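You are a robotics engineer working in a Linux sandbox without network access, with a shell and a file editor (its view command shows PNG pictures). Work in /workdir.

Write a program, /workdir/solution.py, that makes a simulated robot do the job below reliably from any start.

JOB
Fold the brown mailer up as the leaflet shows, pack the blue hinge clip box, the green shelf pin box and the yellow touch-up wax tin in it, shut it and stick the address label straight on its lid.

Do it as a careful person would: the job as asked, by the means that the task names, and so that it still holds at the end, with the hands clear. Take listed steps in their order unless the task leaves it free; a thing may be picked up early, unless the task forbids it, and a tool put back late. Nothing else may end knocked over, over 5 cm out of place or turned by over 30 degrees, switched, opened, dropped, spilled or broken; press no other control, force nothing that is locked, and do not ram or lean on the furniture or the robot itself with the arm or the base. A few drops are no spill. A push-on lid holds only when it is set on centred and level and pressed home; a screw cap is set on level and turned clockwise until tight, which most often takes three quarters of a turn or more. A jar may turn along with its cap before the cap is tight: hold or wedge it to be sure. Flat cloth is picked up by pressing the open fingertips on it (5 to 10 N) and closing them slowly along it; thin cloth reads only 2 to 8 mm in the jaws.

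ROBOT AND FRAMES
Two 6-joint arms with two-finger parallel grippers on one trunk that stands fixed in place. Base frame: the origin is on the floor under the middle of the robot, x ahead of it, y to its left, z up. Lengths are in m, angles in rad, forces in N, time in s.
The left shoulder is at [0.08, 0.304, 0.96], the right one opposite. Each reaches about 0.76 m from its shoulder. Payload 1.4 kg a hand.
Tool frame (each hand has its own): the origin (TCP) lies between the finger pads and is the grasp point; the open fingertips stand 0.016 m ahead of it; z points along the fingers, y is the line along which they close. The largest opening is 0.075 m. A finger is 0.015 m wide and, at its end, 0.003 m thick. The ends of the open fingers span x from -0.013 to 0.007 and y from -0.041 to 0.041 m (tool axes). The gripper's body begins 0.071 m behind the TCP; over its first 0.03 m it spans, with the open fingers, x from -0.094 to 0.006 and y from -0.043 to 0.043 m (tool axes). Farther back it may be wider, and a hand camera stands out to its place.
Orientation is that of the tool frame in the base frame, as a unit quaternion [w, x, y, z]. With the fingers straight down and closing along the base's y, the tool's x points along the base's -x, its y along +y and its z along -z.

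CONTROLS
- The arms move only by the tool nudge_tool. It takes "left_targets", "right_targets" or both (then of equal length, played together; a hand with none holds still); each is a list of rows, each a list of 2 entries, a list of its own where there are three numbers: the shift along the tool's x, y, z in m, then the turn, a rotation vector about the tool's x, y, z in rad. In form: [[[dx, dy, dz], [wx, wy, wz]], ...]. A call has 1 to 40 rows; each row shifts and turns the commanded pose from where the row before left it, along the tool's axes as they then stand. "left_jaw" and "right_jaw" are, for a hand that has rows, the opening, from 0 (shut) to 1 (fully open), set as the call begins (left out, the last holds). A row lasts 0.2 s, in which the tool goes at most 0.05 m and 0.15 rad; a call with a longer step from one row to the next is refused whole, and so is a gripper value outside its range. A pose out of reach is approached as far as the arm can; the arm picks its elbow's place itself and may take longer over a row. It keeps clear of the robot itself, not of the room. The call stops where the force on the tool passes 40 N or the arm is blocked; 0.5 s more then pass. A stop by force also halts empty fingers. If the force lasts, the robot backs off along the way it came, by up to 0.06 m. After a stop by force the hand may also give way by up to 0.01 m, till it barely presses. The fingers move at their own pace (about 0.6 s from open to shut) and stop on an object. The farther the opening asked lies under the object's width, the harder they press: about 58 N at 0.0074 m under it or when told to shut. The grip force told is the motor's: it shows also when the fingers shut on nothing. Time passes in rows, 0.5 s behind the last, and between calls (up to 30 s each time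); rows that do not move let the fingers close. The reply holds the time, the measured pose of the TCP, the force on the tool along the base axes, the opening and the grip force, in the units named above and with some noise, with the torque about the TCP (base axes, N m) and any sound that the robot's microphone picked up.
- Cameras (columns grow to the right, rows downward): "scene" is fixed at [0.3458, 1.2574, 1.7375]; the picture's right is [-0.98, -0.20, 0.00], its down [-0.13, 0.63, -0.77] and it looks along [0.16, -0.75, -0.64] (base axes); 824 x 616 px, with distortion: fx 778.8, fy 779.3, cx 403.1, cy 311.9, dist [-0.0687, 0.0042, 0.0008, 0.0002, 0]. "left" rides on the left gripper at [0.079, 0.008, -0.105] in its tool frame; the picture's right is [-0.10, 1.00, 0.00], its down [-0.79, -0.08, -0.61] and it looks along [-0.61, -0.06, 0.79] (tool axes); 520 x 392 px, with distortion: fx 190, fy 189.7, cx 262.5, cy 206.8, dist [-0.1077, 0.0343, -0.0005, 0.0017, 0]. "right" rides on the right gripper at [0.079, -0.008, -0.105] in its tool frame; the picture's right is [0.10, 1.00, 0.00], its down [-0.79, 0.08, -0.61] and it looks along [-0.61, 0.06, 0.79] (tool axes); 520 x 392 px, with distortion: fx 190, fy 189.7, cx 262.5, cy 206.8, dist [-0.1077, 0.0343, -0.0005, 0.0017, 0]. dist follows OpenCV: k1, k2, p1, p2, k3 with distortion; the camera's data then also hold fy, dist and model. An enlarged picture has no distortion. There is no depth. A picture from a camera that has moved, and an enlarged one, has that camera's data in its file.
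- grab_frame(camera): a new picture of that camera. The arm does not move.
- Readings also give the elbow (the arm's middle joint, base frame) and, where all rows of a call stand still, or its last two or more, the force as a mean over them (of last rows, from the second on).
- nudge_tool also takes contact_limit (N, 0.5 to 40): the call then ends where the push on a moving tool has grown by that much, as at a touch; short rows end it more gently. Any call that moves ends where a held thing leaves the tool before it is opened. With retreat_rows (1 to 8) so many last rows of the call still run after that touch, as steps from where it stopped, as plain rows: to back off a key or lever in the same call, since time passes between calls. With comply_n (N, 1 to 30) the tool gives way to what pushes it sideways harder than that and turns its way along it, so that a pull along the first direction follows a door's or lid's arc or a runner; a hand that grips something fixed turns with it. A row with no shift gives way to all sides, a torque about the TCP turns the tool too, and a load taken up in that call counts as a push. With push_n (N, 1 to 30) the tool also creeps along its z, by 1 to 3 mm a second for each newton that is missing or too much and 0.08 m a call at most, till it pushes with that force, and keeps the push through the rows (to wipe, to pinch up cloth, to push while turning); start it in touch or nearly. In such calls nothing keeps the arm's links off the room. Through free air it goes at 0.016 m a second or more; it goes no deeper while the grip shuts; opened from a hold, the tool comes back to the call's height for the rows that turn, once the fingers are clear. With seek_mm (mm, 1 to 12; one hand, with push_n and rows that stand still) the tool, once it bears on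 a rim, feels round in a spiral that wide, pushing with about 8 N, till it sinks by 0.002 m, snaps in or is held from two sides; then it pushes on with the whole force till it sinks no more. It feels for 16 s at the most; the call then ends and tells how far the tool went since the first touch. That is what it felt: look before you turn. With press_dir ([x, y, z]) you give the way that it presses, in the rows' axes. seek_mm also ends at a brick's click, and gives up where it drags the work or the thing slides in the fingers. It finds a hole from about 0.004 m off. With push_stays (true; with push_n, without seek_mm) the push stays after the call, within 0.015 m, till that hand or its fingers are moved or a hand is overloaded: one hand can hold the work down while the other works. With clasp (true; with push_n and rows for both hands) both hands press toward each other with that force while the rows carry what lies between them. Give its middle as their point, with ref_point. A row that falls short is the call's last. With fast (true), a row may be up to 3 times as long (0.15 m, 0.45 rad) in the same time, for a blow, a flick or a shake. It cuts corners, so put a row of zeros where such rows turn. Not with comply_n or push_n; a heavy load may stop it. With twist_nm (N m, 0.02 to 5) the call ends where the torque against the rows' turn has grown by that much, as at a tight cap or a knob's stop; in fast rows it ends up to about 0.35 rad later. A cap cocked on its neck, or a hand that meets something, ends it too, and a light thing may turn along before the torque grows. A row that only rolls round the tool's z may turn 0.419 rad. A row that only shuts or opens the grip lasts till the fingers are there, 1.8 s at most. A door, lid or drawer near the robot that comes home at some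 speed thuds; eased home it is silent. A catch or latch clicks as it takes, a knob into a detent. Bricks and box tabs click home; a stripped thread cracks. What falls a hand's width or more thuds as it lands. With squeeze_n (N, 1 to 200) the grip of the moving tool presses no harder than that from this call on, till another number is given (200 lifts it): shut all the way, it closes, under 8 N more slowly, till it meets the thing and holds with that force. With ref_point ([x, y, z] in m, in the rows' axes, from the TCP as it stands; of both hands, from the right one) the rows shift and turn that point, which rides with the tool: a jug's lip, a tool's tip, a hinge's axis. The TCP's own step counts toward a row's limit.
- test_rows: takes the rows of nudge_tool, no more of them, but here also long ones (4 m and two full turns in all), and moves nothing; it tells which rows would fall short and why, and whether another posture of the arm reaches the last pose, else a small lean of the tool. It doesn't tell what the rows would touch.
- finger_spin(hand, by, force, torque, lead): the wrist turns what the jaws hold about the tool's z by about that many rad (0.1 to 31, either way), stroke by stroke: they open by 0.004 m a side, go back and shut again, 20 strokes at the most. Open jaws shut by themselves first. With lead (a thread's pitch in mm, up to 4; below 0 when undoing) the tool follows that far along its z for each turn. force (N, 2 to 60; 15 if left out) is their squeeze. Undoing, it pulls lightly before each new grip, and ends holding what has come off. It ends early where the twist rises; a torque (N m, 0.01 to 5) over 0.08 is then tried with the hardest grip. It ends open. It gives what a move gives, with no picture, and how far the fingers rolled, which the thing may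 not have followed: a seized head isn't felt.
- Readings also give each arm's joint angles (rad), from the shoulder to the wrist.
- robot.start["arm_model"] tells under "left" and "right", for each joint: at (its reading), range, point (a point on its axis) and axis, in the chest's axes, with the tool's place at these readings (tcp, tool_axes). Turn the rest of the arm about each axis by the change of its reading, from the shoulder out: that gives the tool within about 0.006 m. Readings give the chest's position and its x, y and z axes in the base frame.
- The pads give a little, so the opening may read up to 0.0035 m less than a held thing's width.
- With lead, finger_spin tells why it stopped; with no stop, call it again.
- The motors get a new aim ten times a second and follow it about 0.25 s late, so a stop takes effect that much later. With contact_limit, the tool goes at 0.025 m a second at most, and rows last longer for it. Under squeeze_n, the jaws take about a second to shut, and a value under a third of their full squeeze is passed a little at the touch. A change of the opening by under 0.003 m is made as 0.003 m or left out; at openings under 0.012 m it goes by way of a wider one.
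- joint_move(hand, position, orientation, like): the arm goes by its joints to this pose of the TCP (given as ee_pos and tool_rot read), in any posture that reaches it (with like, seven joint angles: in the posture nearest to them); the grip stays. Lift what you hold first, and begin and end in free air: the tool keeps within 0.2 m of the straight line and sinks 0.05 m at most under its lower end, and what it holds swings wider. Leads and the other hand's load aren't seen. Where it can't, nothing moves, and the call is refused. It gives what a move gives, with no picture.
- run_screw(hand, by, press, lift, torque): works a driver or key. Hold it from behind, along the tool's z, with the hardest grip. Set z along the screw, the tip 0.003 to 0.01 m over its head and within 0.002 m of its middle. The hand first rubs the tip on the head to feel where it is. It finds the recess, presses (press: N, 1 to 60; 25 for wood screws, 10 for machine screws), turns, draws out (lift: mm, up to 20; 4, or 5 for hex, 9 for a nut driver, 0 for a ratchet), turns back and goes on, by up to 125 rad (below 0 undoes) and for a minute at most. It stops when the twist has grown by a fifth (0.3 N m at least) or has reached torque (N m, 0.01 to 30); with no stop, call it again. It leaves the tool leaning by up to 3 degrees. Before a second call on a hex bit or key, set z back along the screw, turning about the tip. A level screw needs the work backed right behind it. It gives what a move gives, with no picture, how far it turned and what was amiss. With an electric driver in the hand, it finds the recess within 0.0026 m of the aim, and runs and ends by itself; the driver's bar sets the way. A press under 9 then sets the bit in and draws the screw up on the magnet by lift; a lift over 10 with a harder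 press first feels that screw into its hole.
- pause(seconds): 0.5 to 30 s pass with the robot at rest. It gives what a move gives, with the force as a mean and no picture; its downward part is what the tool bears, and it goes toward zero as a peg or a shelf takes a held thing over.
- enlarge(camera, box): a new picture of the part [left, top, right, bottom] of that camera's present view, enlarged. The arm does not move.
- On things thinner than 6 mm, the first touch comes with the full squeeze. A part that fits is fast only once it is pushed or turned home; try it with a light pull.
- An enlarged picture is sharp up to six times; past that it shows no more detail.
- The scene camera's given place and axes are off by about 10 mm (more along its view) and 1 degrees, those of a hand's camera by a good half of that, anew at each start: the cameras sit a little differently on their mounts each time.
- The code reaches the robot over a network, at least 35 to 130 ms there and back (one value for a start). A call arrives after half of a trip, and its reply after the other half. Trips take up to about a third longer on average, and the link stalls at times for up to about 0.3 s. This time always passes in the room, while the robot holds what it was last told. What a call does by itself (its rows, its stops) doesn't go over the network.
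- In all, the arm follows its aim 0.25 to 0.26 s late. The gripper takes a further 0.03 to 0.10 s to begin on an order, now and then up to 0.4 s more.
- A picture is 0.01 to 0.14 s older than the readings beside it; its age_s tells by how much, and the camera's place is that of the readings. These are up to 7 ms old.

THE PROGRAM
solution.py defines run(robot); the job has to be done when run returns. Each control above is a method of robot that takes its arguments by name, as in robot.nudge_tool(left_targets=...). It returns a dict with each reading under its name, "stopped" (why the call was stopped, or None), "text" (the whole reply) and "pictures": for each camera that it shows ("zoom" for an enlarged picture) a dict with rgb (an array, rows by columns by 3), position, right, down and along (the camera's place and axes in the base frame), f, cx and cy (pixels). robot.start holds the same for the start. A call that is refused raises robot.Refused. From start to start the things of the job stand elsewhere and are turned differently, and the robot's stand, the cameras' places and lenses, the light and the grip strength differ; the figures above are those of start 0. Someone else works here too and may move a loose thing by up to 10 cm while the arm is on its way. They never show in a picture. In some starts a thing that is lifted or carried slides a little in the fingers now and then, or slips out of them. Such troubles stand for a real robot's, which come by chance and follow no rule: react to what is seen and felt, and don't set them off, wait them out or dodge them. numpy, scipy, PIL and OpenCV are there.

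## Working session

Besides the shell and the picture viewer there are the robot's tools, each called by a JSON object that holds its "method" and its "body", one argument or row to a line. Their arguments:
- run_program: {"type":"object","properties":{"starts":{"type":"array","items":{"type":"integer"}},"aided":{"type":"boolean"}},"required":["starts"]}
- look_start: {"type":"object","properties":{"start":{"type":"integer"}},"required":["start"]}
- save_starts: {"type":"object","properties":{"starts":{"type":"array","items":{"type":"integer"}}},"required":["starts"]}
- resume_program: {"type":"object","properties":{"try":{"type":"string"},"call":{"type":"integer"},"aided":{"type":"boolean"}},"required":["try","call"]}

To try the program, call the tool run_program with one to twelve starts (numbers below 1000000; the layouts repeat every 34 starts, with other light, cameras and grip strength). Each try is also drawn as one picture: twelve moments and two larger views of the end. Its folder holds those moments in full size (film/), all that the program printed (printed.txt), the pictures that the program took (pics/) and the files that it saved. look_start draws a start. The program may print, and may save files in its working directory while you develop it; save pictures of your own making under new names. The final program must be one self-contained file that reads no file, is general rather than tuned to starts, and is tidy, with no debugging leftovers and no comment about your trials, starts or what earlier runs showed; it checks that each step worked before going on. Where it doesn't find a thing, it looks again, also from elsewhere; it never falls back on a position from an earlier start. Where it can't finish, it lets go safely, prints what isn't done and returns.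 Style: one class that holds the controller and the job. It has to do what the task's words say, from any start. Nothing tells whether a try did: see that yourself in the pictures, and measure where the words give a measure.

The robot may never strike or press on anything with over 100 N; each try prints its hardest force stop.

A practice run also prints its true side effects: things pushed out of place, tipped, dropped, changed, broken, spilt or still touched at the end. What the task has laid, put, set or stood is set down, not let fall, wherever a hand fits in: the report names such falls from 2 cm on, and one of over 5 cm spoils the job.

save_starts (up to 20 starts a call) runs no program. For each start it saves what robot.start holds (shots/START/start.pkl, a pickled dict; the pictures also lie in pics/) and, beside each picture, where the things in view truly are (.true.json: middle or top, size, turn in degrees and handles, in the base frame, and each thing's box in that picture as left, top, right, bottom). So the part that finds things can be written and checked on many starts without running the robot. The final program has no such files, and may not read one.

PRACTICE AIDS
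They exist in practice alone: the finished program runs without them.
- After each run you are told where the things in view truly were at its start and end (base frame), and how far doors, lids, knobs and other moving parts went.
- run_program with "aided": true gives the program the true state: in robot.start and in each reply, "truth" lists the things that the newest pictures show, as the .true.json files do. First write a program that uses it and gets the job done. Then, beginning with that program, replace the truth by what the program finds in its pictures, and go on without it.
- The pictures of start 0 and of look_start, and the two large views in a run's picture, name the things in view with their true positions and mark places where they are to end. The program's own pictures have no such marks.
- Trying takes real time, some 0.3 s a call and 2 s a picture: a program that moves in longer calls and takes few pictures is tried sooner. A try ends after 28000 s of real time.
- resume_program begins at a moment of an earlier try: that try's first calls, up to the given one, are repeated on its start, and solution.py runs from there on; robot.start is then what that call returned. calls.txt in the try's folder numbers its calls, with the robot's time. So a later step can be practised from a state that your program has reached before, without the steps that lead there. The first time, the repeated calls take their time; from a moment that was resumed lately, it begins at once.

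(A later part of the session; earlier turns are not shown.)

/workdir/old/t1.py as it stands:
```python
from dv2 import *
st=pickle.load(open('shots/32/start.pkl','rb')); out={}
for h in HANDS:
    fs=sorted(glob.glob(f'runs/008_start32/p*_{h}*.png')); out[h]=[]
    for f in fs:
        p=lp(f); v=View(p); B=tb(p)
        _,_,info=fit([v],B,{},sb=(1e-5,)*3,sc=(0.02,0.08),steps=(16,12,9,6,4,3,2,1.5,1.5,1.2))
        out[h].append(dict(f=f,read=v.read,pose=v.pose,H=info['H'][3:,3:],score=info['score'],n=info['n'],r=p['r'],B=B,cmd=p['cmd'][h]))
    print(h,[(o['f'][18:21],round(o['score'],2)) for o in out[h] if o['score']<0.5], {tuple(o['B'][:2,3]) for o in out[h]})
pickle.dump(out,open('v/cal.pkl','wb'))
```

```bash
cd /workdir && cat src/a_base.py src/b_mailer.py src/d_control.py src/z_dev.py
```

```text
"""Folds a roll-end mailer from its flat blank, packs three things in it, shuts it and labels it.

The box frame lies on the bench under the middle of the mailer's base: X to the right seen from the front wall,
Y toward the lid, Z up. Lengths are in m, forces in N, fold angles and headings in degrees.
"""
from types import SimpleNamespace

import cv2
import numpy as np
from scipy.optimize import least_squares
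from scipy.spatial.transform import Rotation

HANDS = ('left', 'right')
SIDE = {'left': -1, 'right': 1}
OTHER = {'left': 'right', 'right': 'left'}
BENCH = 0.74
CARD = 0.003
OPENING = 0.075
TIP = np.array([-0.001, 0, 0.016])
JOINTS = [0, 1, 3, 4, 5, 6]
STIFFNESS = np.array([80, 80, 80, 10, 10, 10.0])
FLEX = np.array([3.3, 0.4, 1.8, 6, 5.5, 6]) * 1e-3
FRICTION_LAG = np.array([4, 13, 7, 6, 7, 7]) * 1e-3
STRAIGHTEST = 0.7
UP = np.array([0, 0, 1.0])


# ---------------------------------------------------------------- poses

def unit(v):
    v = np.asarray(v, float)
    return v / np.linalg.norm(v)


def cos_sin(deg):
    return np.cos(np.radians(deg)), np.sin(np.radians(deg))


def rexp(w):
    return cv2.Rodrigues(np.asarray(w, float).reshape(3, 1))[0]


def rlog(R):
    return Rotation.from_matrix(R).as_rotvec()


def turn_z(deg):
    return rexp([0, 0, np.radians(deg)])


def pose(R=np.eye(3), p=(0, 0, 0)):
    M = np.eye(4)
    M[:3, :3], M[:3, 3] = R, p
    return M


def on_bench(x, y, heading):
    return pose(turn_z(heading), [x, y, BENCH])


def heading_of(M):
    return np.degrees(np.arctan2(M[1, 0], M[0, 0]))


def wrap(deg, period=360):
    return (deg + period / 2) % period - period / 2


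def inverse(M):
    return pose(M[:3, :3].T, -M[:3, :3].T @ M[:3, 3])


def apply(M, points):
    return np.asarray(points, float) @ M[:3, :3].T + M[:3, 3]


def nearest_rotation(A):
    U, _, V = np.linalg.svd(A)
    return U @ V


def axes(z, x):
    """The rotation with this z axis whose x axis is nearest to x."""
    z = unit(z)
    x = unit(np.asarray(x, float) - z * np.dot(x, z))
    return np.column_stack([x, np.cross(z, x), z])


def lean(toward, tilt):
    """A direction that points down and leans by tilt toward the given heading."""
    (ca, sa), (ct, st) = cos_sin(toward), cos_sin(tilt)
    return np.array([st * ca, st * sa, -ct])


def tip_at(p, R, point=TIP):
    return pose(R, np.asarray(p, float) - R @ point)


def between(A, B, s):
    R = A[:3, :3] @ rexp(s * rlog(A[:3, :3].T @ B[:3, :3]))
    return tip_at((1 - s) * apply(A, TIP) + s * apply(B, TIP), R)


def gap(A, B):
    """How far the fingertip goes and the tool turns from one pose to the other."""
    return np.linalg.norm(apply(A, TIP) - apply(B, TIP)), np.linalg.norm(rlog(A[:3, :3].T @ B[:3, :3]))


# ---------------------------------------------------------------- arm model

def arm_model(data, chest):
    return SimpleNamespace(
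        at=np.array(data['at'])[JOINTS], limits=np.array(data['range'])[JOINTS],
        points=np.array(data['point'])[JOINTS] + chest, axes=np.array([unit(data['axis'][j]) for j in JOINTS]),
        tool=pose(nearest_rotation(np.array(data['tool_axes']).T), np.array(data['tcp']) + chest))


def forward(model, q):
    """The tool's pose, its Jacobian and the joints' places."""
    G, places, directions = np.eye(4), np.zeros((6, 3)), np.zeros((6, 3))
    for i in range(6):
        places[i], directions[i] = G[:3, :3] @ model.points[i] + G[:3, 3], G[:3, :3] @ model.axes[i]
        R = rexp(model.axes[i] * (q[i] - model.at[i]))
        G = G @ pose(R, model.points[i] - R @ model.points[i])
    M = G @ model.tool
    return M, np.vstack([np.cross(directions, M[:3, 3] - places).T, directions.T]), places


def solve_joints(model, M, q, margin=0.0):
    """Joint angles near q for the pose M, and the error that is left."""
    for _ in range(40):
        F, J, _ = forward(model, q)
        e = np.r_[M[:3, 3] - F[:3, 3], 0.2 * rlog(M[:3, :3] @ F[:3, :3].T)]
        if np.abs(e).max() < 1e-4:
            break
        J[3:] *= 0.2
        d = np.linalg.solve(J.T @ J + 1e-4 * np.eye(6), J.T @ e)
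        q = np.clip(q + d * min(1, 0.5 / np.abs(d).max()), model.limits[:, 0] + margin, model.limits[:, 1] - margin)
    return q, np.linalg.norm(e)


# ---------------------------------------------------------------- the mailer

WALL_Y, EAR_X, OUTER_X, TOP_X, INNER_X, RIM_X = 0.0555, 0.0947, 0.0982, 0.1574, 0.1642, 0.221
LID_Y, WING_X, TUCK_Y = 0.1145, 0.087, 0.222
WALL_HEIGHT = 0.061


def mirrored(outline):
    return [(-x, y) for x, y in outline][::-1]


def rounded(cx, cy, r, first, last, n):
    return [(cx + r * np.cos(a), cy + r * np.sin(a)) for a in np.radians(np.linspace(first, last, n))]


def cut_panels():
    """Each panel's parent, a point on its crease, the crease's axis and its outline in the flat blank."""
    def both(half):
        return half + mirrored(half)
    table = {
        'base': (None, None, None, both([(OUTER_X, -WALL_Y), (OUTER_X, WALL_Y)])),
        'front wall': ('base', (0, -WALL_Y), (-1, 0),
                       both(rounded(0, -0.114, 0.0105, 70, 0, 3) + [(EAR_X, -0.114), (EAR_X, -WALL_Y)])),
        'back wall': ('base', (0, WALL_Y), (1, 0), both([(EAR_X, WALL_Y), (EAR_X, LID_Y)])),
        'lid': ('back wall', (0, LID_Y), (1, 0), both([(WING_X, LID_Y), (WING_X, TUCK_Y)])),
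        'tuck flap': ('lid', (0, TUCK_Y), (1, 0), both([(0.0825, TUCK_Y)] + rounded(0.0585, 0.252, 0.024, 0, 90, 5)))}
    ear = [(EAR_X, 0.0587), (0.147, 0.0587), (0.147, 0.097), (0.124, 0.111), (EAR_X, 0.1125)]
    wing = [(WING_X, 0.117), (0.1, 0.121), (0.115, 0.133), (0.128, 0.149), (0.137, 0.162), (0.137, 0.198),
            (WING_X, 0.216)]
    for hand, s in SIDE.items():
        for name, parent, x, outline in (
                ('front ear', 'front wall', EAR_X, [(x, -y) for x, y in ear][::-1]),
                ('back ear', 'back wall', EAR_X, ear),
                ('outer wall', 'base', OUTER_X, [(OUTER_X, -0.057), (TOP_X, -0.057), (TOP_X, 0.057), (OUTER_X, 0.057)]),
                ('wall top', f'{hand} outer wall', TOP_X,
                 [(TOP_X, -0.055), (INNER_X, -0.055), (INNER_X, 0.055), (TOP_X, 0.055)]),
                ('inner wall', f'{hand} wall top', INNER_X,
                 [(INNER_X, -0.0535), (RIM_X, -0.05), (RIM_X, 0.05), (INNER_X, 0.0535)]),
                ('wing', 'lid', WING_X, wing)):
            table[f'{hand} {name}'] = (parent, (s * x, 0), (0, -s), outline if s > 0 else mirrored(outline))
    return {name: SimpleNamespace(parent=row[0], point=row[1], axis=row[2], outline=row[3])
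            for name, row in table.items()}


PANELS = cut_panels()
NAMES = list(PANELS)
CUT, CREASE, SLOT, SLIT, FOLD, FLUTES = range(6)


def carried_by(name):
    return [] if name == 'base' else carried_by(PANELS[name].parent) + [name]


def panel_frames(angles):
    """Where each panel's part of the flat blank lies in the box frame at these fold angles."""
    frames = {'base': np.eye(4)}
    for name in NAMES[1:]:
        panel = PANELS[name]
        R, p = rexp(np.radians(angles.get(name, 0)) * np.array([*panel.axis, 0])), np.array([*panel.point, CARD / 2])
        frames[name] = frames[panel.parent] @ pose(R, p - R @ p)
    return frames


def rim_pieces(step=0.012):
    """The panels' rims in short pieces: each one's panel, ends, kind and the panel beyond it."""
    rows = []

    def add(panel, a, b, kind, beyond=-1):
        n = max(1, round(np.linalg.norm(np.subtract(b, a)) / step))
        points = np.linspace(a, b, n + 1)
        rows.extend((panel, *points[i], *points[i + 1], kind, beyond) for i in range(n))

    def on_crease(panel, ends):
        return all(abs((x - panel.point[0]) * panel.axis[1] - (y - panel.point[1]) * panel.axis[0]) < 1e-5
                   for x, y in ends)

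    for k, (name, panel) in enumerate(PANELS.items()):
        for ends in zip(panel.outline, panel.outline[1:] + panel.outline[:1]):
            children = [j for j, p in enumerate(PANELS.values()) if p.parent == name and on_crease(p, ends)]
            if panel.parent and on_crease(panel, ends):
                add(k, *ends, CREASE, NAMES.index(panel.parent))
            elif children:
                add(k, *ends, CREASE, children[0])
            elif np.linalg.norm(np.subtract(*ends)) > 0.004:
                add(k, *ends, SLIT if all(abs(x) < 0.158 and 0.056 < abs(y) < 0.059 for x, y in ends) else CUT)
    for sx in (1, -1):
        for sy in (1, -1):
            slot = [(sx * x, sy * y) for x, y in ((0.089, 0.0175), (0.089, 0.041), (0.094, 0.041), (0.094, 0.0175))]
            slot = slot[::sx * sy]
            for ends in zip(slot, slot[1:] + slot[:1]):
                add(0, *ends, SLOT)
    rows = np.array(rows)
    a, b = rows[:, 1:3], rows[:, 3:5]
    along = (b - a) / np.linalg.norm(b - a, axis=1)[:, None]
    return SimpleNamespace(panel=rows[:, 0].astype(int), a=a, b=b, outward=np.c_[along[:, 1], -along[:, 0]],
                           kind=rows[:, 5].astype(int), beyond=rows[:, 6].astype(int))


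RIMS = rim_pieces()
HULLS = [cv2.convexHull(np.float32(p.outline))[:, 0].astype(float) for p in PANELS.values()]
CARRIES = {hinge: np.array([hinge in carried_by(n) for n in NAMES]) for hinge in NAMES[1:]}


def behind_card(points, eye, frames):
    """Which points lie behind a panel, seen from the eye."""
    hidden = np.zeros(len(points), bool)
    for frame, hull in zip(frames, HULLS):
        p, e = (apply(inverse(frame), x) - UP * CARD / 2 for x in (points, eye))
        k = np.nonzero((p[:, 2] * e[2] < 0) & (np.abs(p[:, 2]) > 0.002))[0]
        x = p[k, :2] + (e[:2] - p[k, :2]) * (p[k, 2] / (p[k, 2] - e[2]))[:, None]
        d = np.roll(hull, -1, 0) - hull
        d /= np.linalg.norm(d, axis=1)[:, None]
        hidden[k] |= (d[:, 0] * (x[:, None, 1] - hull[:, 1]) - d[:, 1] * (x[:, None, 0] - hull[:, 0]) > -0.001).all(1)
    return hidden


# Where the right hand holds the base down while a wall is folded: out, y and the fingers' attitude.
WALL_HOLDS = {'back wall': (-0.01, -0.03, (80, 46, 80)), 'front wall': (0.035, 0.026, (30, 23, 88))}
# The wall's angle, the ear's angle and the fingers' slant while a wall is turned up; last, where it is let go.
WALL_STAGES = {'back wall': ((0, 42, 0), (45, 36, 10), (72, 18, 30), (92, 0, 35), (98, -13, 39), (66, 2, 37)),
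               'front wall': ((0, 42, -10), (35, 38, 20), (60, 24, 42), (88, 2, 52), (100, -11, 50), (68, 0, 55))}

# The pushing finger's attitude (toward, tilt, roll) by the angle of the flap that it pushes.
FRONT_PUSH = ((20, 65, 25, 90), (60, 60, 32, 90), (90, 58, 42, 85), (105, 55, 45, 55), (120, 52, 45, 15),
              (135, 50, 45, -10), (150, 45, 44, -20))


def scheduled(table, at):
    first, *others = np.transpose(table)
    return [np.interp(at, first, column) for column in others]


class Unfinished(Exception):
    """A step could not be done."""


class MailerJob:
    """The two arms' controller and the job that it does."""

    def __init__(self, robot):
        self.robot, self.reading = robot, robot.start
        self.arms = {}
        for hand in HANDS:
            model = arm_model(robot.start['arm_model'][hand], np.array(robot.start['chest position']))
            self.arms[hand] = SimpleNamespace(model=model, offset=np.zeros(6), mount=np.eye(4), jaw=1.0)
            self.adopt(hand)
        self.scene_error = np.eye(4)
        self.box, self.angles = None, dict.fromkeys(NAMES[1:], 0.0)
        self.sightings, self.survey = [], []

    # ------------------------------------------------------------ moving

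    def call(self, control, **arguments):
        reply = getattr(self.robot, control)(**arguments)
        if 'left_ee_pos' in reply:
            self.reading = reply
        return reply

    def read_joints(self, hand):
        return np.array(self.reading[f'{hand}_joint angles'])[JOINTS]

    def read_pose(self, hand):
        w, x, y, z = self.reading[f'{hand}_tool_rot']
        return pose(Rotation.from_quat([x, y, z, w]).as_matrix(), self.reading[f'{hand}_ee_pos'])

    def correction(self, hand, q, offset):
        """What turns a pose reckoned from the motors into the true one."""
        model = self.arms[hand].model
        return forward(model, q + offset)[0] @ inverse(forward(model, q)[0])

    def torques(self, hand):
        """The joints' outside load, from how far they stand off their command."""
        arm, q = self.arms[hand], self.read_joints(hand)
        return STIFFNESS * (solve_joints(arm.model, arm.sent, q)[0] - q - arm.lag)

    def true_pose(self, hand):
        offset = self.arms[hand].offset - FLEX * self.torques(hand)
        return self.correction(hand, self.read_joints(hand), offset) @ self.read_pose(hand)

    def felt(self, hand):
        """The force with which the fingertip pushes."""
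        M, J, _ = forward(self.arms[hand].model, self.read_joints(hand))
        J = J[:3] + np.cross(J[3:].T, M[:3, :3] @ TIP).T
        trust = 1 / (STIFFNESS * FRICTION_LAG)
        return np.linalg.lstsq(J.T * trust[:, None], trust * self.torques(hand), rcond=None)[0]

    def adopt(self, hand):
        """Takes the hand's present pose as its aim, as the robot does after a stop."""
        arm = self.arms[hand]
        arm.sent, arm.lag, arm.force, arm.adrift = self.read_pose(hand), np.zeros(6), np.zeros(3), True
        arm.aim, arm.q = self.true_pose(hand), self.read_joints(hand) + arm.offset

    def command_for(self, hand, aim, force):
        """The pose to ask for so that the soft, sticky joints bring the fingertip to the aim and push with the force."""
        arm = self.arms[hand]
        q, _ = solve_joints(arm.model, aim, arm.q)
        arm.lag = np.clip(arm.lag + 4 * (q - arm.q), -FRICTION_LAG, FRICTION_LAG)
        arm.q, arm.aim, arm.force = q, aim, force
        torque = forward(arm.model, q)[1].T @ np.r_[force, np.cross(aim[:3, :3] @ TIP, force)]
        asked = q - arm.offset + torque * (1 / STIFFNESS + FLEX) + arm.lag
        return forward(arm.model, np.clip(asked, arm.model.limits[:, 0] + 0.01, arm.model.limits[:, 1] - 0.01))[0]

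    def go(self, paths, speed=0.22, jaws=None, still=0, **options):
        """Plays a path of poses, or of poses with forces, for each hand named. Tells whether it ran to its end."""
        jaws, steps = jaws or {}, {}
        for hand in {**paths, **jaws}:
            arm, path = self.arms[hand], paths.get(hand, [])
            steps[hand] = [(arm.aim, arm.force)] + [(w, np.zeros(3)) if isinstance(w, np.ndarray) else w for w in path]
        legs = max(2, *map(len, steps.values()))
        steps = {hand: s + s[-1:] * (legs - len(s)) for hand, s in steps.items()}
        commands = {hand: [self.arms[hand].sent] for hand in steps}
        for i in range(legs - 1):
            need = max(max(far / speed, turn / 0.68, np.linalg.norm(s[i + 1][1] - s[i][1]) / 20)
                       for s in steps.values() for far, turn in [gap(s[i][0], s[i + 1][0])])
            count = max(1, int(np.ceil(need / 0.2 - 1e-6)))
            for u in np.arange(1, count + 1) / count:
                wanted = {hand: self.command_for(hand, between(s[i][0], s[i + 1][0], u),
                                                 (1 - u) * s[i][1] + u * s[i + 1][1]) for hand, s in steps.items()}
                parts = max(int(max((far + 0.016 * turn) / 0.049, turn / 0.148)) + 1
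                            for hand in steps for far, turn in [gap(commands[hand][-1], wanted[hand])])
                for hand, c in commands.items():
                    c += [between(c[-1], wanted[hand], (k + 1) / parts) for k in range(parts)]
        return self.send({hand: c + c[-1:] * still for hand, c in commands.items()}, jaws, options)

    def send(self, commands, jaws, options):
        for first in range(0, len(next(iter(commands.values()))) - 1, 40):
            arguments = dict(options)
            for hand, c in commands.items():
                c = c[first:first + 41]
                shifts = [inverse(a) @ b for a, b in zip(c, c[1:])]
                arguments[f'{hand}_targets'] = [[d[:3, 3].tolist(), rlog(d[:3, :3]).tolist()] for d in shifts]
                self.arms[hand].sent = c[-1]
                if hand in jaws and first == 0:
                    arguments[f'{hand}_jaw'] = self.arms[hand].jaw = float(np.clip(jaws[hand], 0, 1))
            reply = self.call('nudge_tool', **arguments)
            short = [hand for hand in HANDS if reply['stopped'] or f'{hand} hand out of reach' in reply['text']]
            if short:
                holding = {hand: [(arm.aim, arm.force)] for hand, arm in self.arms.items()
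                           if hand in short and hand not in commands and arm.force.any()}
                for hand in HANDS:
                    if hand in short:
                        self.adopt(hand)
                    elif hand in commands and first + 41 < len(commands[hand]):
                        sent = self.arms[hand].sent
                        self.adopt(hand)
                        self.arms[hand].sent = sent
                if holding:
                    self.go(holding)
                return False
        return True

    def anchor(self, hand):
        """In free air: gives the robot an absolute aim again after a stop has left it in doubt."""
        arm = self.arms[hand]
        if arm.adrift:
            x, y, z, w = Rotation.from_matrix(arm.sent[:3, :3]).as_quat().tolist()
            self.call('joint_move', hand=hand, position=arm.sent[:3, 3].tolist(), orientation=[w, x, y, z])
            arm.adrift = False

    def wait(self, seconds):
        self.call('pause', seconds=float(seconds))

    def within_reach(self, hand, aim):
        """The aim, leant away from the shoulder about its fingertip as far as the arm's length asks for."""
        model, tip = self.arms[hand].model, apply(aim, TIP)
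        across = np.cross(unit((tip - model.points[0]) * [1, 1, 0]), UP)
        q = model.at
        for _ in range(12):
            q, error = solve_joints(model, aim, np.where(np.arange(6) == 2, np.maximum(q, 0.7), q))
            lack = 0.52 * (np.cos(q[2] / 2) - np.cos(STRAIGHTEST / 2)) + error
            if lack < 0.001:
                break
            aim = tip_at(tip, rexp(across * min(lack / 0.25, 0.15)) @ aim[:3, :3])
        return aim

    def settle(self, hands, most=10, rounds=3, close=0.002, along=(1, 1, 1)):
        """Takes up the load that keeps the fingertips off their aims. Tells how far off they still are."""
        counted = self.box[:3, :3] * along @ self.box[:3, :3].T
        for left in range(rounds, -1, -1):
            off = {hand: counted @ (apply(self.arms[hand].aim, TIP) - apply(self.true_pose(hand), TIP)) for hand in hands}
            worst = max(map(np.linalg.norm, off.values()))
            if worst < close or not left:
                return worst
            paths = {}
            for hand in hands:
                arm = self.arms[hand]
                M, J, _ = forward(arm.model, arm.q)
                J = J[:3] + np.cross(J[3:].T, M[:3, :3] @ TIP).T
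                more = counted @ np.linalg.solve(J * (1 / STIFFNESS + FLEX) @ J.T, off[hand])
                paths[hand] = [(arm.aim, np.clip(arm.force + more, np.minimum(arm.force, -most), np.maximum(arm.force, most)))]
            self.go(paths, still=1)

    # ------------------------------------------------------------ seeing

    def view_of(self, camera, picture):
        view = make_view(picture)
        view.camera = camera
        if camera in HANDS:
            view.q, view.sag = self.read_joints(camera), FLEX * self.torques(camera) * self.arms[camera].force.any()
        return self.corrected(view)

    def corrected(self, view):
        if view.camera in HANDS:
            arm = self.arms[view.camera]
            view.pose = view.prior = self.correction(view.camera, view.q, arm.offset - view.sag) @ view.told @ arm.mount
        else:
            view.pose = view.prior = self.scene_error @ view.told
        return view

    def look(self, camera):
        return self.view_of(camera, self.call('grab_frame', camera=camera)['pictures'][camera])

    def track(self, spans=None, cameras=HANDS):
        """Brings the box's pose and the angles of the creases named up to date from new pictures."""
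        fit = measure_mailer([self.look(c) for c in cameras], self.box, self.angles, spans or {})
        if fit.score > 0.42:
            self.box, self.angles = fit.box, fit.angles
        return fit

    def note_sighting(self, view, slack):
        """Measures where a hand's camera stands to the flat blank."""
        fit = fit_mailer([view], self.box, {}, box_slack=(1e-5, 1e-5), camera_slack=slack)
        if fit.score < 0.5:
            fit = locate_blank(view)
            view.prior = self.box @ inverse(fit.box) @ fit.poses[0]
            if gap(view.prior, view.told)[1] > 0.3:
                return
        else:
            view.prior = fit.poses[0]
        fit = fit_mailer([view], self.box, {}, box_slack=(1e-5, 1e-5), camera_slack=(0.05, 0.2), widths=(3, 2, 1.5, 1.5))
        if fit.score > 0.48 and fit.count > 60:
            lever = apply(view.pose, [0, 0, 0.15]) - view.pose[:3, 3]
            swing = np.block([[np.eye(3), np.cross(np.eye(3), lever).T * -1], [np.zeros((3, 3)), np.eye(3)]])
            doubt = fit.covariance[3:, 3:] + swing @ np.diag(np.repeat([0.0007, 0.002], 3) ** 2) @ swing.T
            self.sightings.append(SimpleNamespace(hand=view.camera, q=view.q, told=view.told, box=self.box, pose=view.pose,
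                                                  weight=np.linalg.inv(np.linalg.cholesky(doubt))))

    def solve_calibration(self):
        """Finds the joints' offsets, the cameras' mounting errors and the blank's pose that explain the sightings."""
        spread = np.r_[np.tile([0.01, 0.015, 0.02, 0.04, 0.04, 0.04, 0.006, 0.006, 0.008, 0.012, 0.012, 0.012], 2),
                       0.1, 0.1, 0.5]

        def unpack(x):
            hands = {hand: (p[:6], pose(rexp(p[9:]), p[6:9])) for hand, p in zip(HANDS, x[:24].reshape(2, 12))}
            return hands, pose(rexp(UP * x[26]) @ self.box[:3, :3], self.box[:3, 3] + [*x[24:26], 0])

        def misfits(x):
            hands, box = unpack(x)
            out = []
            for s in self.sightings:
                offset, mount = hands[s.hand]
                camera = s.box @ inverse(box) @ self.correction(s.hand, s.q, offset) @ s.told @ mount
                out.append(s.weight @ np.r_[camera[:3, 3] - s.pose[:3, 3], rlog(camera[:3, :3] @ s.pose[:3, :3].T)])
            return np.array(out)

        x = np.zeros(27)
        while self.sightings:
            x = least_squares(lambda x: np.r_[misfits(x).ravel(), x / spread], x, x_scale=spread, loss='soft_l1',
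                              f_scale=2, max_nfev=15, ftol=1e-4).x
            errors = np.linalg.norm(misfits(x), axis=1)
            if errors.max() < 7:
                break
            del self.sightings[errors.argmax()]
        hands, self.box = unpack(x)
        for hand, arm in self.arms.items():
            arm.q = arm.q - arm.offset + hands[hand][0]
            arm.offset, arm.mount = hands[hand]
            arm.aim = forward(arm.model, arm.q)[0]
        self.misfit = errors

    def find_blank(self, views):
        fits = [locate_blank(view) for view in views]
        support = [sum((g.score - 0.3) * g.count for g in fits if np.less(gap(f.box, g.box), (0.07, 0.2)).all())
                   + 0.1 * f.score * f.count for f in fits]
        best = fits[int(np.argmax(support))]
        return best.box if best.score > 0.48 and best.count > 100 else None

    def survey_pose(self, hand, middle, toward, tilt, roll, x, out, height):
        s = -SIDE[hand]
        R = axes(lean(-s * toward, tilt), turn_z(s * roll) @ [-1, 0, 0])
        return tip_at([x, middle + s * out, BENCH + height], R)

    def calibrate(self):
        self.box = self.find_blank([self.view_of(c, p) for c, p in self.robot.start['pictures'].items()])
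        x, middle = 0.41, np.clip(self.box[1, 3], -0.05, 0.1)
        for hand in HANDS:
            self.anchor(hand)
        stations = ((0, 10, 0, 0.03, 0.22, 0.22), (0, 0, -70, -0.03, 0.18, 0.15), (90, 35, -60, 0, 0.1, 0.12),
                    (90, 42, 0, 0.02, 0.08, 0.12), (0, 5, 25, 0.0, 0.12, 0.13), (20, 35, 0, 0.1, 0.11, 0.2),
                    (0, 10, -25, 0.03, 0.3, 0.2))
        for i, (toward, tilt, roll, dx, out, height) in enumerate(stations):
            self.go({hand: [self.survey_pose(hand, middle, toward, tilt, roll, x + dx, out, height)] for hand in HANDS},
                    still=2)
            for hand in HANDS:
                view = self.look(hand)
                self.survey.append(view)
                self.note_sighting(view, (0.015, 0.06) if i < 2 else (0.008, 0.03))
            self.solve_calibration()


import pickle,base64,zlib,time
np.set_printoptions(precision=4,suppress=True,linewidth=200)
def fm(v,n=0): return '['+' '.join(f'{x:.{n}f}' for x in v)+']'
SHORT=lambda k:''.join(w[0] for w in k.split()) if ' ' in k else k
REC=[]
class Dev(MailerJob):
    def __init__(s,robot,ck=None):
        s.n=0; s.truth={}; s.warned=None
        if ck is None: super().__init__(robot)
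        else:
            s.__dict__.update(pickle.loads(zlib.decompress(base64.b64decode(ck)))); s.robot=robot; s.angles={**dict.fromkeys(NAMES[1:],0.0),**s.angles}
        s.take(robot.start)
    def take(s,r):
        for t in r.get('truth',[]): s.truth[t['name'].replace('brown mailer ','').replace('lid wing','wing')]=dict(t,n=s.n)
    def call(s,control,**a):
        try: r=super().call(control,**a)
        except s.robot.Refused as e:
            print('   REFUSED',s.n,control,str(e)[:200]); raise
        s.n+=1; s.take(r)
        REC.append(dict(n=s.n,control=control,**{h:dict(q=s.read_joints(h),qd=s.arms[h].q-s.arms[h].offset,lag=s.arms[h].lag.copy(),sent=s.arms[h].sent,F=s.arms[h].force,read=s.read_pose(h),f=s.reading[h+'_force']) for h in HANDS}))
        if control in('nudge_tool','joint_move','pause'):
            ex=[l for l in r['text'].split('\n') if l and not l.startswith(('t:','left_','right_','stops so far','chest','left joints','right joints'))]
            if ex: print('   !!',s.n,' | '.join(ex)[:260])
        for c,p in (r.get('pictures') or {}).items():
            cam=a.get('camera',c); cv2.imwrite(f'p{s.n:03d}_{cam}.png',p['rgb'][:,:,::-1])
            v=s.view_of(cam,p)
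            pickle.dump(dict({k:x for k,x in p.items() if k!='rgb'},cam=cam,prior=v.prior,q=getattr(v,'q',None),truth=s.truth,n=s.n,box=s.box,angles=s.angles),open(f'p{s.n:03d}_{cam}.pkl','wb'))
        return r
    def command_for(s,hand,aim,force):
        M=super().command_for(hand,aim,force); arm=s.arms[hand]; e=gap(forward(arm.model,arm.q)[0],aim)
        if (e[0]>0.002 or e[1]>0.02) and s.warned!=(s.n,hand): s.warned=(s.n,hand); print('   IK',s.n+1,hand,fm(e,3),fm(arm.q,2))
        return M
    def track(s,*a,**k):
        f=super().track(*a,**k); free=(a[0] if a else k.get('free')) or {}
        print(f"{s.n:3d} track {f.score:.2f} n{f.count:.0f}",' '.join(f'{SHORT(n)}:{f.angles.get(n,0):.0f}' for n in free),'|',s.state()); return f
    def peek(s,h='left'): s.look(h); s.log('peek')
    def checkpoint(s,name):
        d={k:v for k,v in s.__dict__.items() if k not in('robot','survey','sightings','views')}; d['survey']=[]; d['sightings']=[]
        d['reading']={k:v for k,v in s.reading.items() if k not in('pictures','truth')}
        pickle.dump(d,open(f'ck_{name}.pkl','wb')); print(f'== {name} call {s.n} t={s.reading["t"]:.0f}')
    def tbox(s):
        m=s.truth['brown mailer']; return on_bench(*m['centre'][:2],m['yaw'])
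    def now(s,n): return s.truth[n]['now']
    def state(s):
        if 'brown mailer' not in s.truth: return ''
        m=s.truth['brown mailer']; D=inverse(s.box)@s.tbox()
        return ' '.join(f"{SHORT(k)}={t['now']:.0f}" for k,t in sorted(s.truth.items()) if 'now' in t and t['n']==s.n and abs(t['now'])>1.5)+f" dbox{fm([*D[:2,3]*1e3,heading_of(D)])}"+(f" tilt{m['tilt']}" if m['tilt'] else '')
    def log(s,tag,h=None):
        o=''
        if h:
            arm=s.arms[h]; M=s.true_pose(h); tip=apply(inverse(s.box)@M,TIP); c=apply(inverse(s.box)@arm.aim,TIP)
            F=s.felt(h)
            o=f"{h[0]} tip{fm(tip*1e3)} err{fm((tip-c)*1e3)} F{fm(s.box[:3,:3].T@F)}"
        print(f"{s.n:3d} {tag} {o}",s.state())
    def shot(s,p=(0,0,0.04),half=0.16):
        c=s.scene_pic; d=apply(s.box,p)-c['position']; z=d@c['along']; u=c['cx']+c['f']*(d@c['right'])/z; v=c['cy']+c['f']*(d@c['down'])/z; k=half*c['f']/z
        u=np.clip(u,k*1.33,823-k*1.33); v=np.clip(v,k,615-k)
        return s.call('enlarge',camera='scene',box=[int(b) for b in (u-k*1.33,v-k,u+k*1.33,v+k)])
def make(robot):
    d=Dev(robot,CK)
    if CK is None: d.scene_pic={k:v for k,v in robot.start['pictures']['scene'].items() if k!='rgb'}
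    return d
```

```bash
cd /workdir && cat src/c_vision.py && cat dry.py && cat e2.py && cat t1.py
```

```text
# ---------------------------------------------------------------- pictures

def make_view(picture):
    """A picture with its camera, its log brightness, how brown it is and where it shows the dark hands."""
    rgb = picture['rgb']
    told = pose(nearest_rotation(np.column_stack([picture[k] for k in ('right', 'down', 'along')])),
                picture['position'])
    log = np.log(cv2.GaussianBlur(rgb.astype(np.float32), (0, 0), 0.7) + 4)
    bright = log.mean(2)
    brown = cv2.GaussianBlur(log[..., 0] - 0.5 * log[..., 1] - 0.5 * log[..., 2], (0, 0), 0.7)
    level, block = np.percentile(bright, 75), np.ones((7, 7), np.uint8)
    dark = ((bright < level - 0.85) & (brown < np.percentile(brown, 75) - 0.08)) | (bright < level - 1.3)
    dark = cv2.dilate(cv2.morphologyEx(np.uint8(dark), cv2.MORPH_OPEN, block), block)
    return SimpleNamespace(
        rgb=rgb, told=told, prior=told, pose=told, size=np.array(rgb.shape[1::-1]),
        focal=np.array([picture['f'], picture.get('fy', picture['f'])]), centre=np.array([picture['cx'], picture['cy']]),
        dist=np.array(picture.get('dist', np.zeros(5)), float), layers=np.dstack([bright, brown, np.float32(dark)]))


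def project(view, points):
    d = (np.asarray(points, float) - view.pose[:3, 3]) @ view.pose[:3, :3]
    depth = np.maximum(d[..., 2], 1e-3)
    x, y = d[..., 0] / depth, d[..., 1] / depth
    k1, k2, p1, p2, _ = view.dist
    r2 = np.minimum(x * x + y * y, 6)
    g = 1 + k1 * r2 + k2 * r2 * r2
    return np.stack([x * g + 2 * p1 * x * y + p2 * (r2 + 2 * x * x),
                     y * g + p1 * (r2 + 2 * y * y) + 2 * p2 * x * y], -1) * view.focal + view.centre


def in_picture(view, uv, margin=4):
    return ((uv > margin) & (uv < view.size - 1 - margin)).all(-1)


def sample(image, uv, fill=1):
    flat = np.clip(uv, -1e4, 1e4).astype(np.float32).reshape(uv.shape[0], -1, 2)
    out = cv2.remap(image, flat[..., 0], flat[..., 1], cv2.INTER_LINEAR, borderValue=(fill,) * 4)
    return out.reshape(uv.shape[:-1] + image.shape[2:])


def level_grid(x_range, y_range, z, cell):
    """Points of a level plane, rows along x and columns along y."""
    x, y = np.meshgrid(np.arange(*x_range, cell), np.arange(*y_range, cell), indexing='ij')
    return np.dstack([x, y, np.full_like(x, z)])


def blank_candidates(view, count=10, cell=0.005):
    """Poses at which the flat blank's outline lies best on the steps from bench colour to card colour."""
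    grid = level_grid((-0.05, 0.95), (-0.55, 0.65), BENCH, cell)
    layers = sample(view.layers, project(view, grid))
    seen = np.float32(layers[..., 2] < 0.05)
    weight = cv2.GaussianBlur(seen, (0, 0), 1.2)
    brown = cv2.GaussianBlur(layers[..., 1] * seen, (0, 0), 1.2) / (weight + 1e-3)
    slope = np.dstack(np.gradient(brown)) * (weight > 0.6)[..., None]
    slope = cv2.GaussianBlur(slope / np.hypot(np.linalg.norm(slope, axis=2), 0.008)[..., None], (0, 0), 1.2)
    cut = RIMS.kind == CUT
    middle, outward = (RIMS.a + RIMS.b)[cut] / 2, RIMS.outward[cut]
    spectra = [np.fft.rfft2(slope[..., i]) for i in range(2)]
    headings, scores = np.arange(-180, 180, 5), []
    for heading in headings:
        R = turn_z(heading)[:2, :2]
        stamp = np.zeros(slope.shape)
        np.add.at(stamp, tuple((np.round(middle @ R.T / cell).astype(int) % slope.shape[:2]).T), -outward @ R.T)
        scores.append(np.fft.irfft2(sum(spectra[i] * np.conj(np.fft.rfft2(stamp[..., i])) for i in range(2)),
                                    slope.shape[:2]))
    scores = np.array(scores)
    scores[:, (np.abs(grid[..., 0] - 0.43) > 0.27) | (np.abs(grid[..., 1] - 0.06) > 0.36)] = -np.inf
    found = []
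    for _ in range(count):
        k, i, j = np.unravel_index(scores.argmax(), scores.shape)
        found.append(on_bench(*grid[i, j, :2], headings[k]))
        scores[np.abs(wrap(headings - headings[k])) < 8, max(i - 3, 0):i + 4, max(j - 3, 0):j + 4] = -np.inf
    return found


def visible_rims(view, frames):
    """The rim pieces that the view shows: index, ends, kind and on which side alone card lies, if on one."""
    eye, M = view.pose[:3, 3], frames[RIMS.panel]
    to_eye = np.einsum('nji,nj->ni', M[:, :3, :3], eye - M[:, :3, 3])
    to_eye -= np.c_[(RIMS.a + RIMS.b) / 2, np.full(len(M), CARD / 2)]
    from_above, facing = to_eye[:, 2] > 0, (to_eye[:, :2] * RIMS.outward).sum(1) > 0
    bent = (M[:, :3, 2] * frames[RIMS.beyond][:, :3, 2]).sum(1) < np.cos(np.radians(12))
    kind = np.where((RIMS.kind == CREASE) & bent, FOLD, RIMS.kind)
    steep = np.abs(to_eye[:, 2]) / np.linalg.norm(to_eye, axis=1)
    kind = np.where((kind == CUT) & ((to_eye[:, :2] * RIMS.outward).sum(1) > 2 * np.abs(to_eye[:, 2])), FLUTES, kind)
    height = np.where(kind == FLUTES, CARD / 2, np.where(from_above ^ (facing & (kind == CUT)), CARD, 0))
    a, b = (np.einsum('nij,nj->ni', M[:, :3, :3], np.c_[end, height]) + M[:, :3, 3] for end in (RIMS.a, RIMS.b))
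    middle = (a + b) / 2
    k = np.nonzero(in_picture(view, project(view, a)) & in_picture(view, project(view, b))
                   & ((middle - eye) @ view.pose[:3, 2] > 0.03) & ((kind != CREASE) | (RIMS.beyond < RIMS.panel))
                   & ((steep > 0.06) | (kind == FLUTES)))[0]
    k = k[~behind_card(middle[k], eye, frames)]
    ray = middle[k] - eye
    aside = np.cross(b[k] - a[k], ray)
    aside *= (0.018 * np.linalg.norm(ray, axis=1) / np.linalg.norm(aside, axis=1))[:, None]
    card = behind_card(eye + 3 * np.r_[ray + aside, ray - aside], eye, frames).reshape(2, -1).astype(int)
    return k, a[k], b[k], kind[k], card[0] - card[1]


def edge_strength(view, a, b, kind, side, reach):
    """How much each line across a rim piece looks like that rim, pixel by pixel, and whether it is in the clear."""
    ua, ub = project(view, a), project(view, b)
    length = np.linalg.norm(ub - ua, axis=1)
    normal = (ub - ua)[:, ::-1] * [1, -1] / np.maximum(length, 1e-6)[:, None]
    uv = (ua[:, None, None] + (ub - ua)[:, None, None] * np.linspace(0.1, 0.9, 5)[:, None, None]
          + normal[:, None, None] * np.arange(-reach - 3, reach + 4)[:, None])
    bright, brown, dark = np.moveaxis(sample(view.layers, uv).mean(1), 2, 0)
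    step = np.abs(bright[:, 4:-2] - bright[:, 2:-4])
    colour = (brown[:, 4:-2] - brown[:, 2:-4]) * side[:, None]
    groove = (bright[:, 6:] + bright[:, :-6]) / 2 - (bright[:, 2:-4] + bright[:, 3:-3] + bright[:, 4:-2]) / 3

    def level(x):
        return np.maximum(x, 0) / (1 + np.maximum(x, 0))
    kind = kind[:, None]
    strength = np.select([kind == FLUTES, side[:, None] != 0, (kind == CREASE) | (kind == SLIT)],
                         [level(groove / 0.07), 0.6 * level(colour / 0.02) + 0.4 * level(step / 0.08), level(groove / 0.03)],
                         level(step / 0.06))
    return strength, dark[:, 3:-3] < 0.1, normal, np.clip(length / 6, 0.2, 1.5)


def fit_mailer(views, box, angles, free=None, box_slack=(0.01, 0.05), camera_slack=(0.002, 0.006),
               widths=(12, 9, 6, 4, 3, 2, 1.5, 1.5)):
    """Moves the box, the free creases (name: slack in degrees) and the cameras till the rims lie on the edges seen."""
    free, angles = free or {}, dict(angles)
    first = 3 + len(free)
    slack = np.r_[box_slack[0], box_slack, np.radians(list(free.values())),
                  np.tile(np.repeat(camera_slack, 3), len(views))]
    moved = np.zeros(len(slack))
    result = SimpleNamespace(box=box, angles=angles, score=0, count=0, poses=[v.prior for v in views])
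    for view in views:
        view.pose = view.prior
    for width in widths:
        local, reach, parts = panel_frames(angles), int(2.5 * width + 2), []
        frames = np.array([box @ local[n] for n in NAMES])
        for i, view in enumerate(views):
            k, a, b, kind, side = visible_rims(view, frames)
            if len(k) < 3:
                continue
            strength, clear, normal, weight = edge_strength(view, a, b, kind, side, reach)
            P = (a + b) / 2
            G = np.stack([((project(view, P + e) - project(view, P)) * normal).sum(1) for e in np.eye(3) * 1e-4], 1) * 1e4
            J = np.zeros((len(k), len(slack)))
            J[:, :2], J[:, 2] = G[:, :2], np.cross(P - box[:3, 3], G)[:, 2]
            for c, name in enumerate(free):
                M, panel = box @ local[name], PANELS[name]
                lever = np.cross(P - apply(M, [*panel.point, CARD / 2]), G)
                J[:, 3 + c] = CARRIES[name][RIMS.panel[k]] * (lever @ M[:3, :3] @ [*panel.axis, 0])
            J[:, first + 6 * i:first + 6 * i + 6] = -np.c_[G, np.cross(P - view.pose[:3, 3], G)]
            parts.append((J, strength ** 2 * clear, weight, clear[:, reach], k))
        if not parts:
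            return result
        J, strength, weight, clear, k = (np.concatenate(x) for x in zip(*parts))
        offsets, step = np.arange(-reach, reach + 1), np.zeros(len(slack))
        for _ in range(6):
            near = np.exp(-0.5 * ((offsets - (J @ step)[:, None]) / width) ** 2)
            mass = (strength * near).sum(1)
            target = (strength * near * offsets).sum(1) / (mass + 1e-9)
            w = weight * mass / (mass + 0.03 * near.sum(1) + 0.1) / (width ** 2 + 1) / 2
            information = J.T @ (w[:, None] * J) + np.diag(slack ** -2.0)
            step = np.linalg.solve(information, J.T @ (w * target) - moved / slack ** 2)
        moved += step
        box = pose(rexp(UP * step[2]) @ box[:3, :3], box[:3, 3] + [*step[:2], 0])
        for c, name in enumerate(free):
            angles[name] = angles.get(name, 0) + np.degrees(step[3 + c])
        for view, c in zip(views, step[first:].reshape(-1, 6)):
            view.pose = pose(rexp(c[3:]) @ view.pose[:3, :3], view.pose[:3, 3] + c[:3])
    hit = np.sqrt((strength * (np.abs(offsets - (J @ step)[:, None]) < 1.6)).max(1))
    weight = weight * clear
    result.box, result.poses, result.covariance = box, [v.pose for v in views], np.linalg.inv(information)
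    result.score, result.count = (hit * weight).sum() / (weight.sum() + 5), weight.sum()
    result.hit, result.weight, result.panel = hit, weight, RIMS.panel[k]
    return result


def evidence(fit):
    return (fit.score - 0.3) * fit.count


def scan_crease(views, box, angles, name, span, step=2.5):
    """The angles within the span at which the rims that this crease carries lie best on edges, best first."""
    tried = np.arange(span[0], span[1] + 1, step)
    support = np.zeros(len(tried))
    for i, angle in enumerate(tried):
        local = panel_frames({**angles, name: angle})
        frames = np.array([box @ local[n] for n in NAMES])
        for view in views:
            _, a, b, kind, side = visible_rims(view, frames)
            if len(a):
                strength, clear, _, weight = edge_strength(view, a, b, kind, side, 2)
                support[i] += (((strength * clear).max(1) - 0.33) * weight * clear[:, 2]).sum()
    padded = np.r_[-np.inf, support, -np.inf]
    peaks = np.nonzero((support >= padded[:-2]) & (support >= padded[2:]))[0]
    return tried[peaks[np.argsort(-support[peaks])]]


def measure_mailer(views, box, angles, spans, slack=(0.008, 0.06)):
    """The box's pose and the angles of the creases named, each of which may lie anywhere in its span."""
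    free = {name: 12 for name in spans}
    best = fit_mailer(views, box, angles, free, slack)
    for name, span in [*spans.items()] * min(len(spans), 2):
        for view, placed in zip(views, best.poses):
            view.pose = placed
        fits = [fit_mailer(views, best.box, {**best.angles, name: angle}, free, slack, widths=(2, 1.5, 1.5))
                for angle in scan_crease(views, best.box, best.angles, name, span)[:2]]
        best = max([best] + fits, key=evidence)
    return best


def locate_blank(view):
    """The flat blank anywhere in a view whose camera is known only roughly."""
    fits = [fit_mailer([view], box, {}, box_slack=(0.03, 0.15), camera_slack=(0.012, 0.05),
                       widths=(9, 7, 5, 4, 3, 2, 1.5, 1.5)) for box in blank_candidates(view)]
    return max(fits, key=evidence)


exec(open('/workdir/clr.py').read().split("if __name__")[0])
class Dry(MailerJob):
    def __init__(s,x=0.40,y=0.0,h=-90,angles=None,thr=0.004,quiet=False):
        st=pickle.load(open('/workdir/shots/32/start.pkl','rb')); s.rec={h:[] for h in HANDS}; s.ready=False
        super().__init__(types.SimpleNamespace(start=st)); s.box=on_bench(x,y,h); s.angles.update(angles or {}); s.thr=thr; s.n=0; s.ready=True; s.quiet=quiet; s.angle_fn=None; s.extra=[]
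    def true_pose(s,h): return s.arms[h].aim if s.ready else s.read_pose(h)
    def felt(s,h): return s.arms[h].force
    def call(s,*a,**k): return None
    def anchor(s,h): pass
    def log(s,*a): pass
    def look(s,h): pass
    def shot(s,*a,**k): pass
    def track(s,*a,**k): return types.SimpleNamespace(score=0.6)
    def settle(s,*a,**k): return 0
    def put(s,h,M,jaw=None):
        M=M[0] if isinstance(M,tuple) else M; a=s.arms[h]; a.q=solve_joints(a.model,M,a.model.at)[0]; a.aim=a.sent=M; a.force=np.zeros(3)
        if jaw is not None: a.jaw=jaw
    def command_for(s,hand,aim,force):
        M=super().command_for(hand,aim,force); s.rec[hand].append((aim,force,s.arms[hand].q.copy(),M)); return M
    def send(s,commands,jaws,options):
        s.n+=1
        for h in jaws: s.arms[h].jaw=jaws[h]
        for h,c in commands.items(): s.arms[h].sent=c[-1]
        n=max(len(r) for r in s.rec.values()); W={}; 
        def note(k,v): W[k]=min(W.get(k,9),v)
        for i in range(n):
            ang=dict(s.angles); M={h:(s.rec[h][i][0] if s.rec[h] else s.arms[h].aim) for h in HANDS}
            if s.angle_fn: ang.update(s.angle_fn({h:apply(inverse(s.box)@M[h],TIP) for h in HANDS}))
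            fr=panel_frames(ang); C={h:cloud(inverse(s.box)@M[h],s.arms[h].jaw) for h in HANDS}
            for h in HANDS:
                for k,P in C[h].items():
                    k=k[:3]
                    if s.rec[h] and k!='tip': note(f'{h[0]}{k}-bench',P[:,2].min()-0.003)
                    if P[:,2].min()>0.26: continue
                    for nme,hull in zip(NAMES,HULLS):
                        if abs(fr[nme][2,2])<0.9999 or fr[nme][2,3]>0.002: note(f'{h[0]}{k}-{SH(nme)}',panel_dist(P,fr[nme],hull))
                if s.rec[h]:
                    aim,F,q,Mc=s.rec[h][i]; m=s.arms[h].model; e=gap(forward(m,q)[0],aim)
                    if e[0]>0.002 or e[1]>0.02: note(f'{h[0]}IK',-max(e[0],e[1]*0.1))
                    qc,_=solve_joints(m,Mc,q); Wc=forward(m,qc)[2]; mg=np.minimum(qc-m.limits[:,0],m.limits[:,1]-qc)
                    if mg.min()<0.06: note(f'{h[0]}lim{mg.argmin()}',mg.min()*0.057)
                    for k,p,r in(('w3',Wc[3],0.098),('w4',Wc[4],0.104),('cam',apply(Mc,[0.087,0,-0.118]),0.06),('palm',apply(Mc,[-0.09,0,-0.08]),0.1)):
                        note(f'{h[0]}BODY{k}',np.hypot(max(p[0]-0.12,0),max(p[2]-0.836,0))-r-0.01)
            A,B=(np.vstack(list(C[h].values()))[::2] for h in HANDS); note('HANDS',cKDTree(A).query(B)[0].min()-0.008)
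            A,B=(np.vstack(list(cloud(s.rec[h][i][3] if s.rec[h] else s.arms[h].sent,s.arms[h].jaw).values()))[::2] for h in HANDS); note('CMD',cKDTree(A).query(B)[0].min()-0.016)
        o=' '.join(f'{k}:{v*1e3:.0f}' for k,v in W.items() if v<s.thr)
        if o or not s.quiet: print(f'{s.n:2d} rows{len(next(iter(commands.values())))-1} '+' '.join(f"{h[0]}{fm(apply(inverse(s.box)@s.arms[h].aim,TIP)*1e3)}" for h in commands),o)
        s.rec={h:[] for h in HANDS}; return True
def run(robot):
    d=make(robot); d.look('left')
    d.fold_ears('left'); d.checkpoint('lears'); d.fold_ears('right'); d.track({f'{h} {e} ear':(0,120) for h in HANDS for e in('front','back')}); d.checkpoint('ears')
exec(open('/workdir/dry.py').read())
for b in((0.4,0,-90),(0.4,0.13,-77)):
  D=Dry(*b,{'front wall':88,'back wall':86},thr=0.006,quiet=True); print(b)
  for h in HANDS: D.put(h,D.lookout(h),0)
  for h in HANDS:
    for e in('back','front'):
      print(h,e); D.hold_down(OTHER[h], 0.045, 0, (10, 23, 88)); n=D.n; w=1 if e=='back' else -1; nm=f'{h} {e} ear'
      D.angle_fn=lambda t:{nm:0 if D.n<=n+1 else 150}; D.squeeze_ear(h,e,6); D.angle_fn=None; D.go({h:[D.lookout(h)]})
    D.leave(OTHER[h])
```

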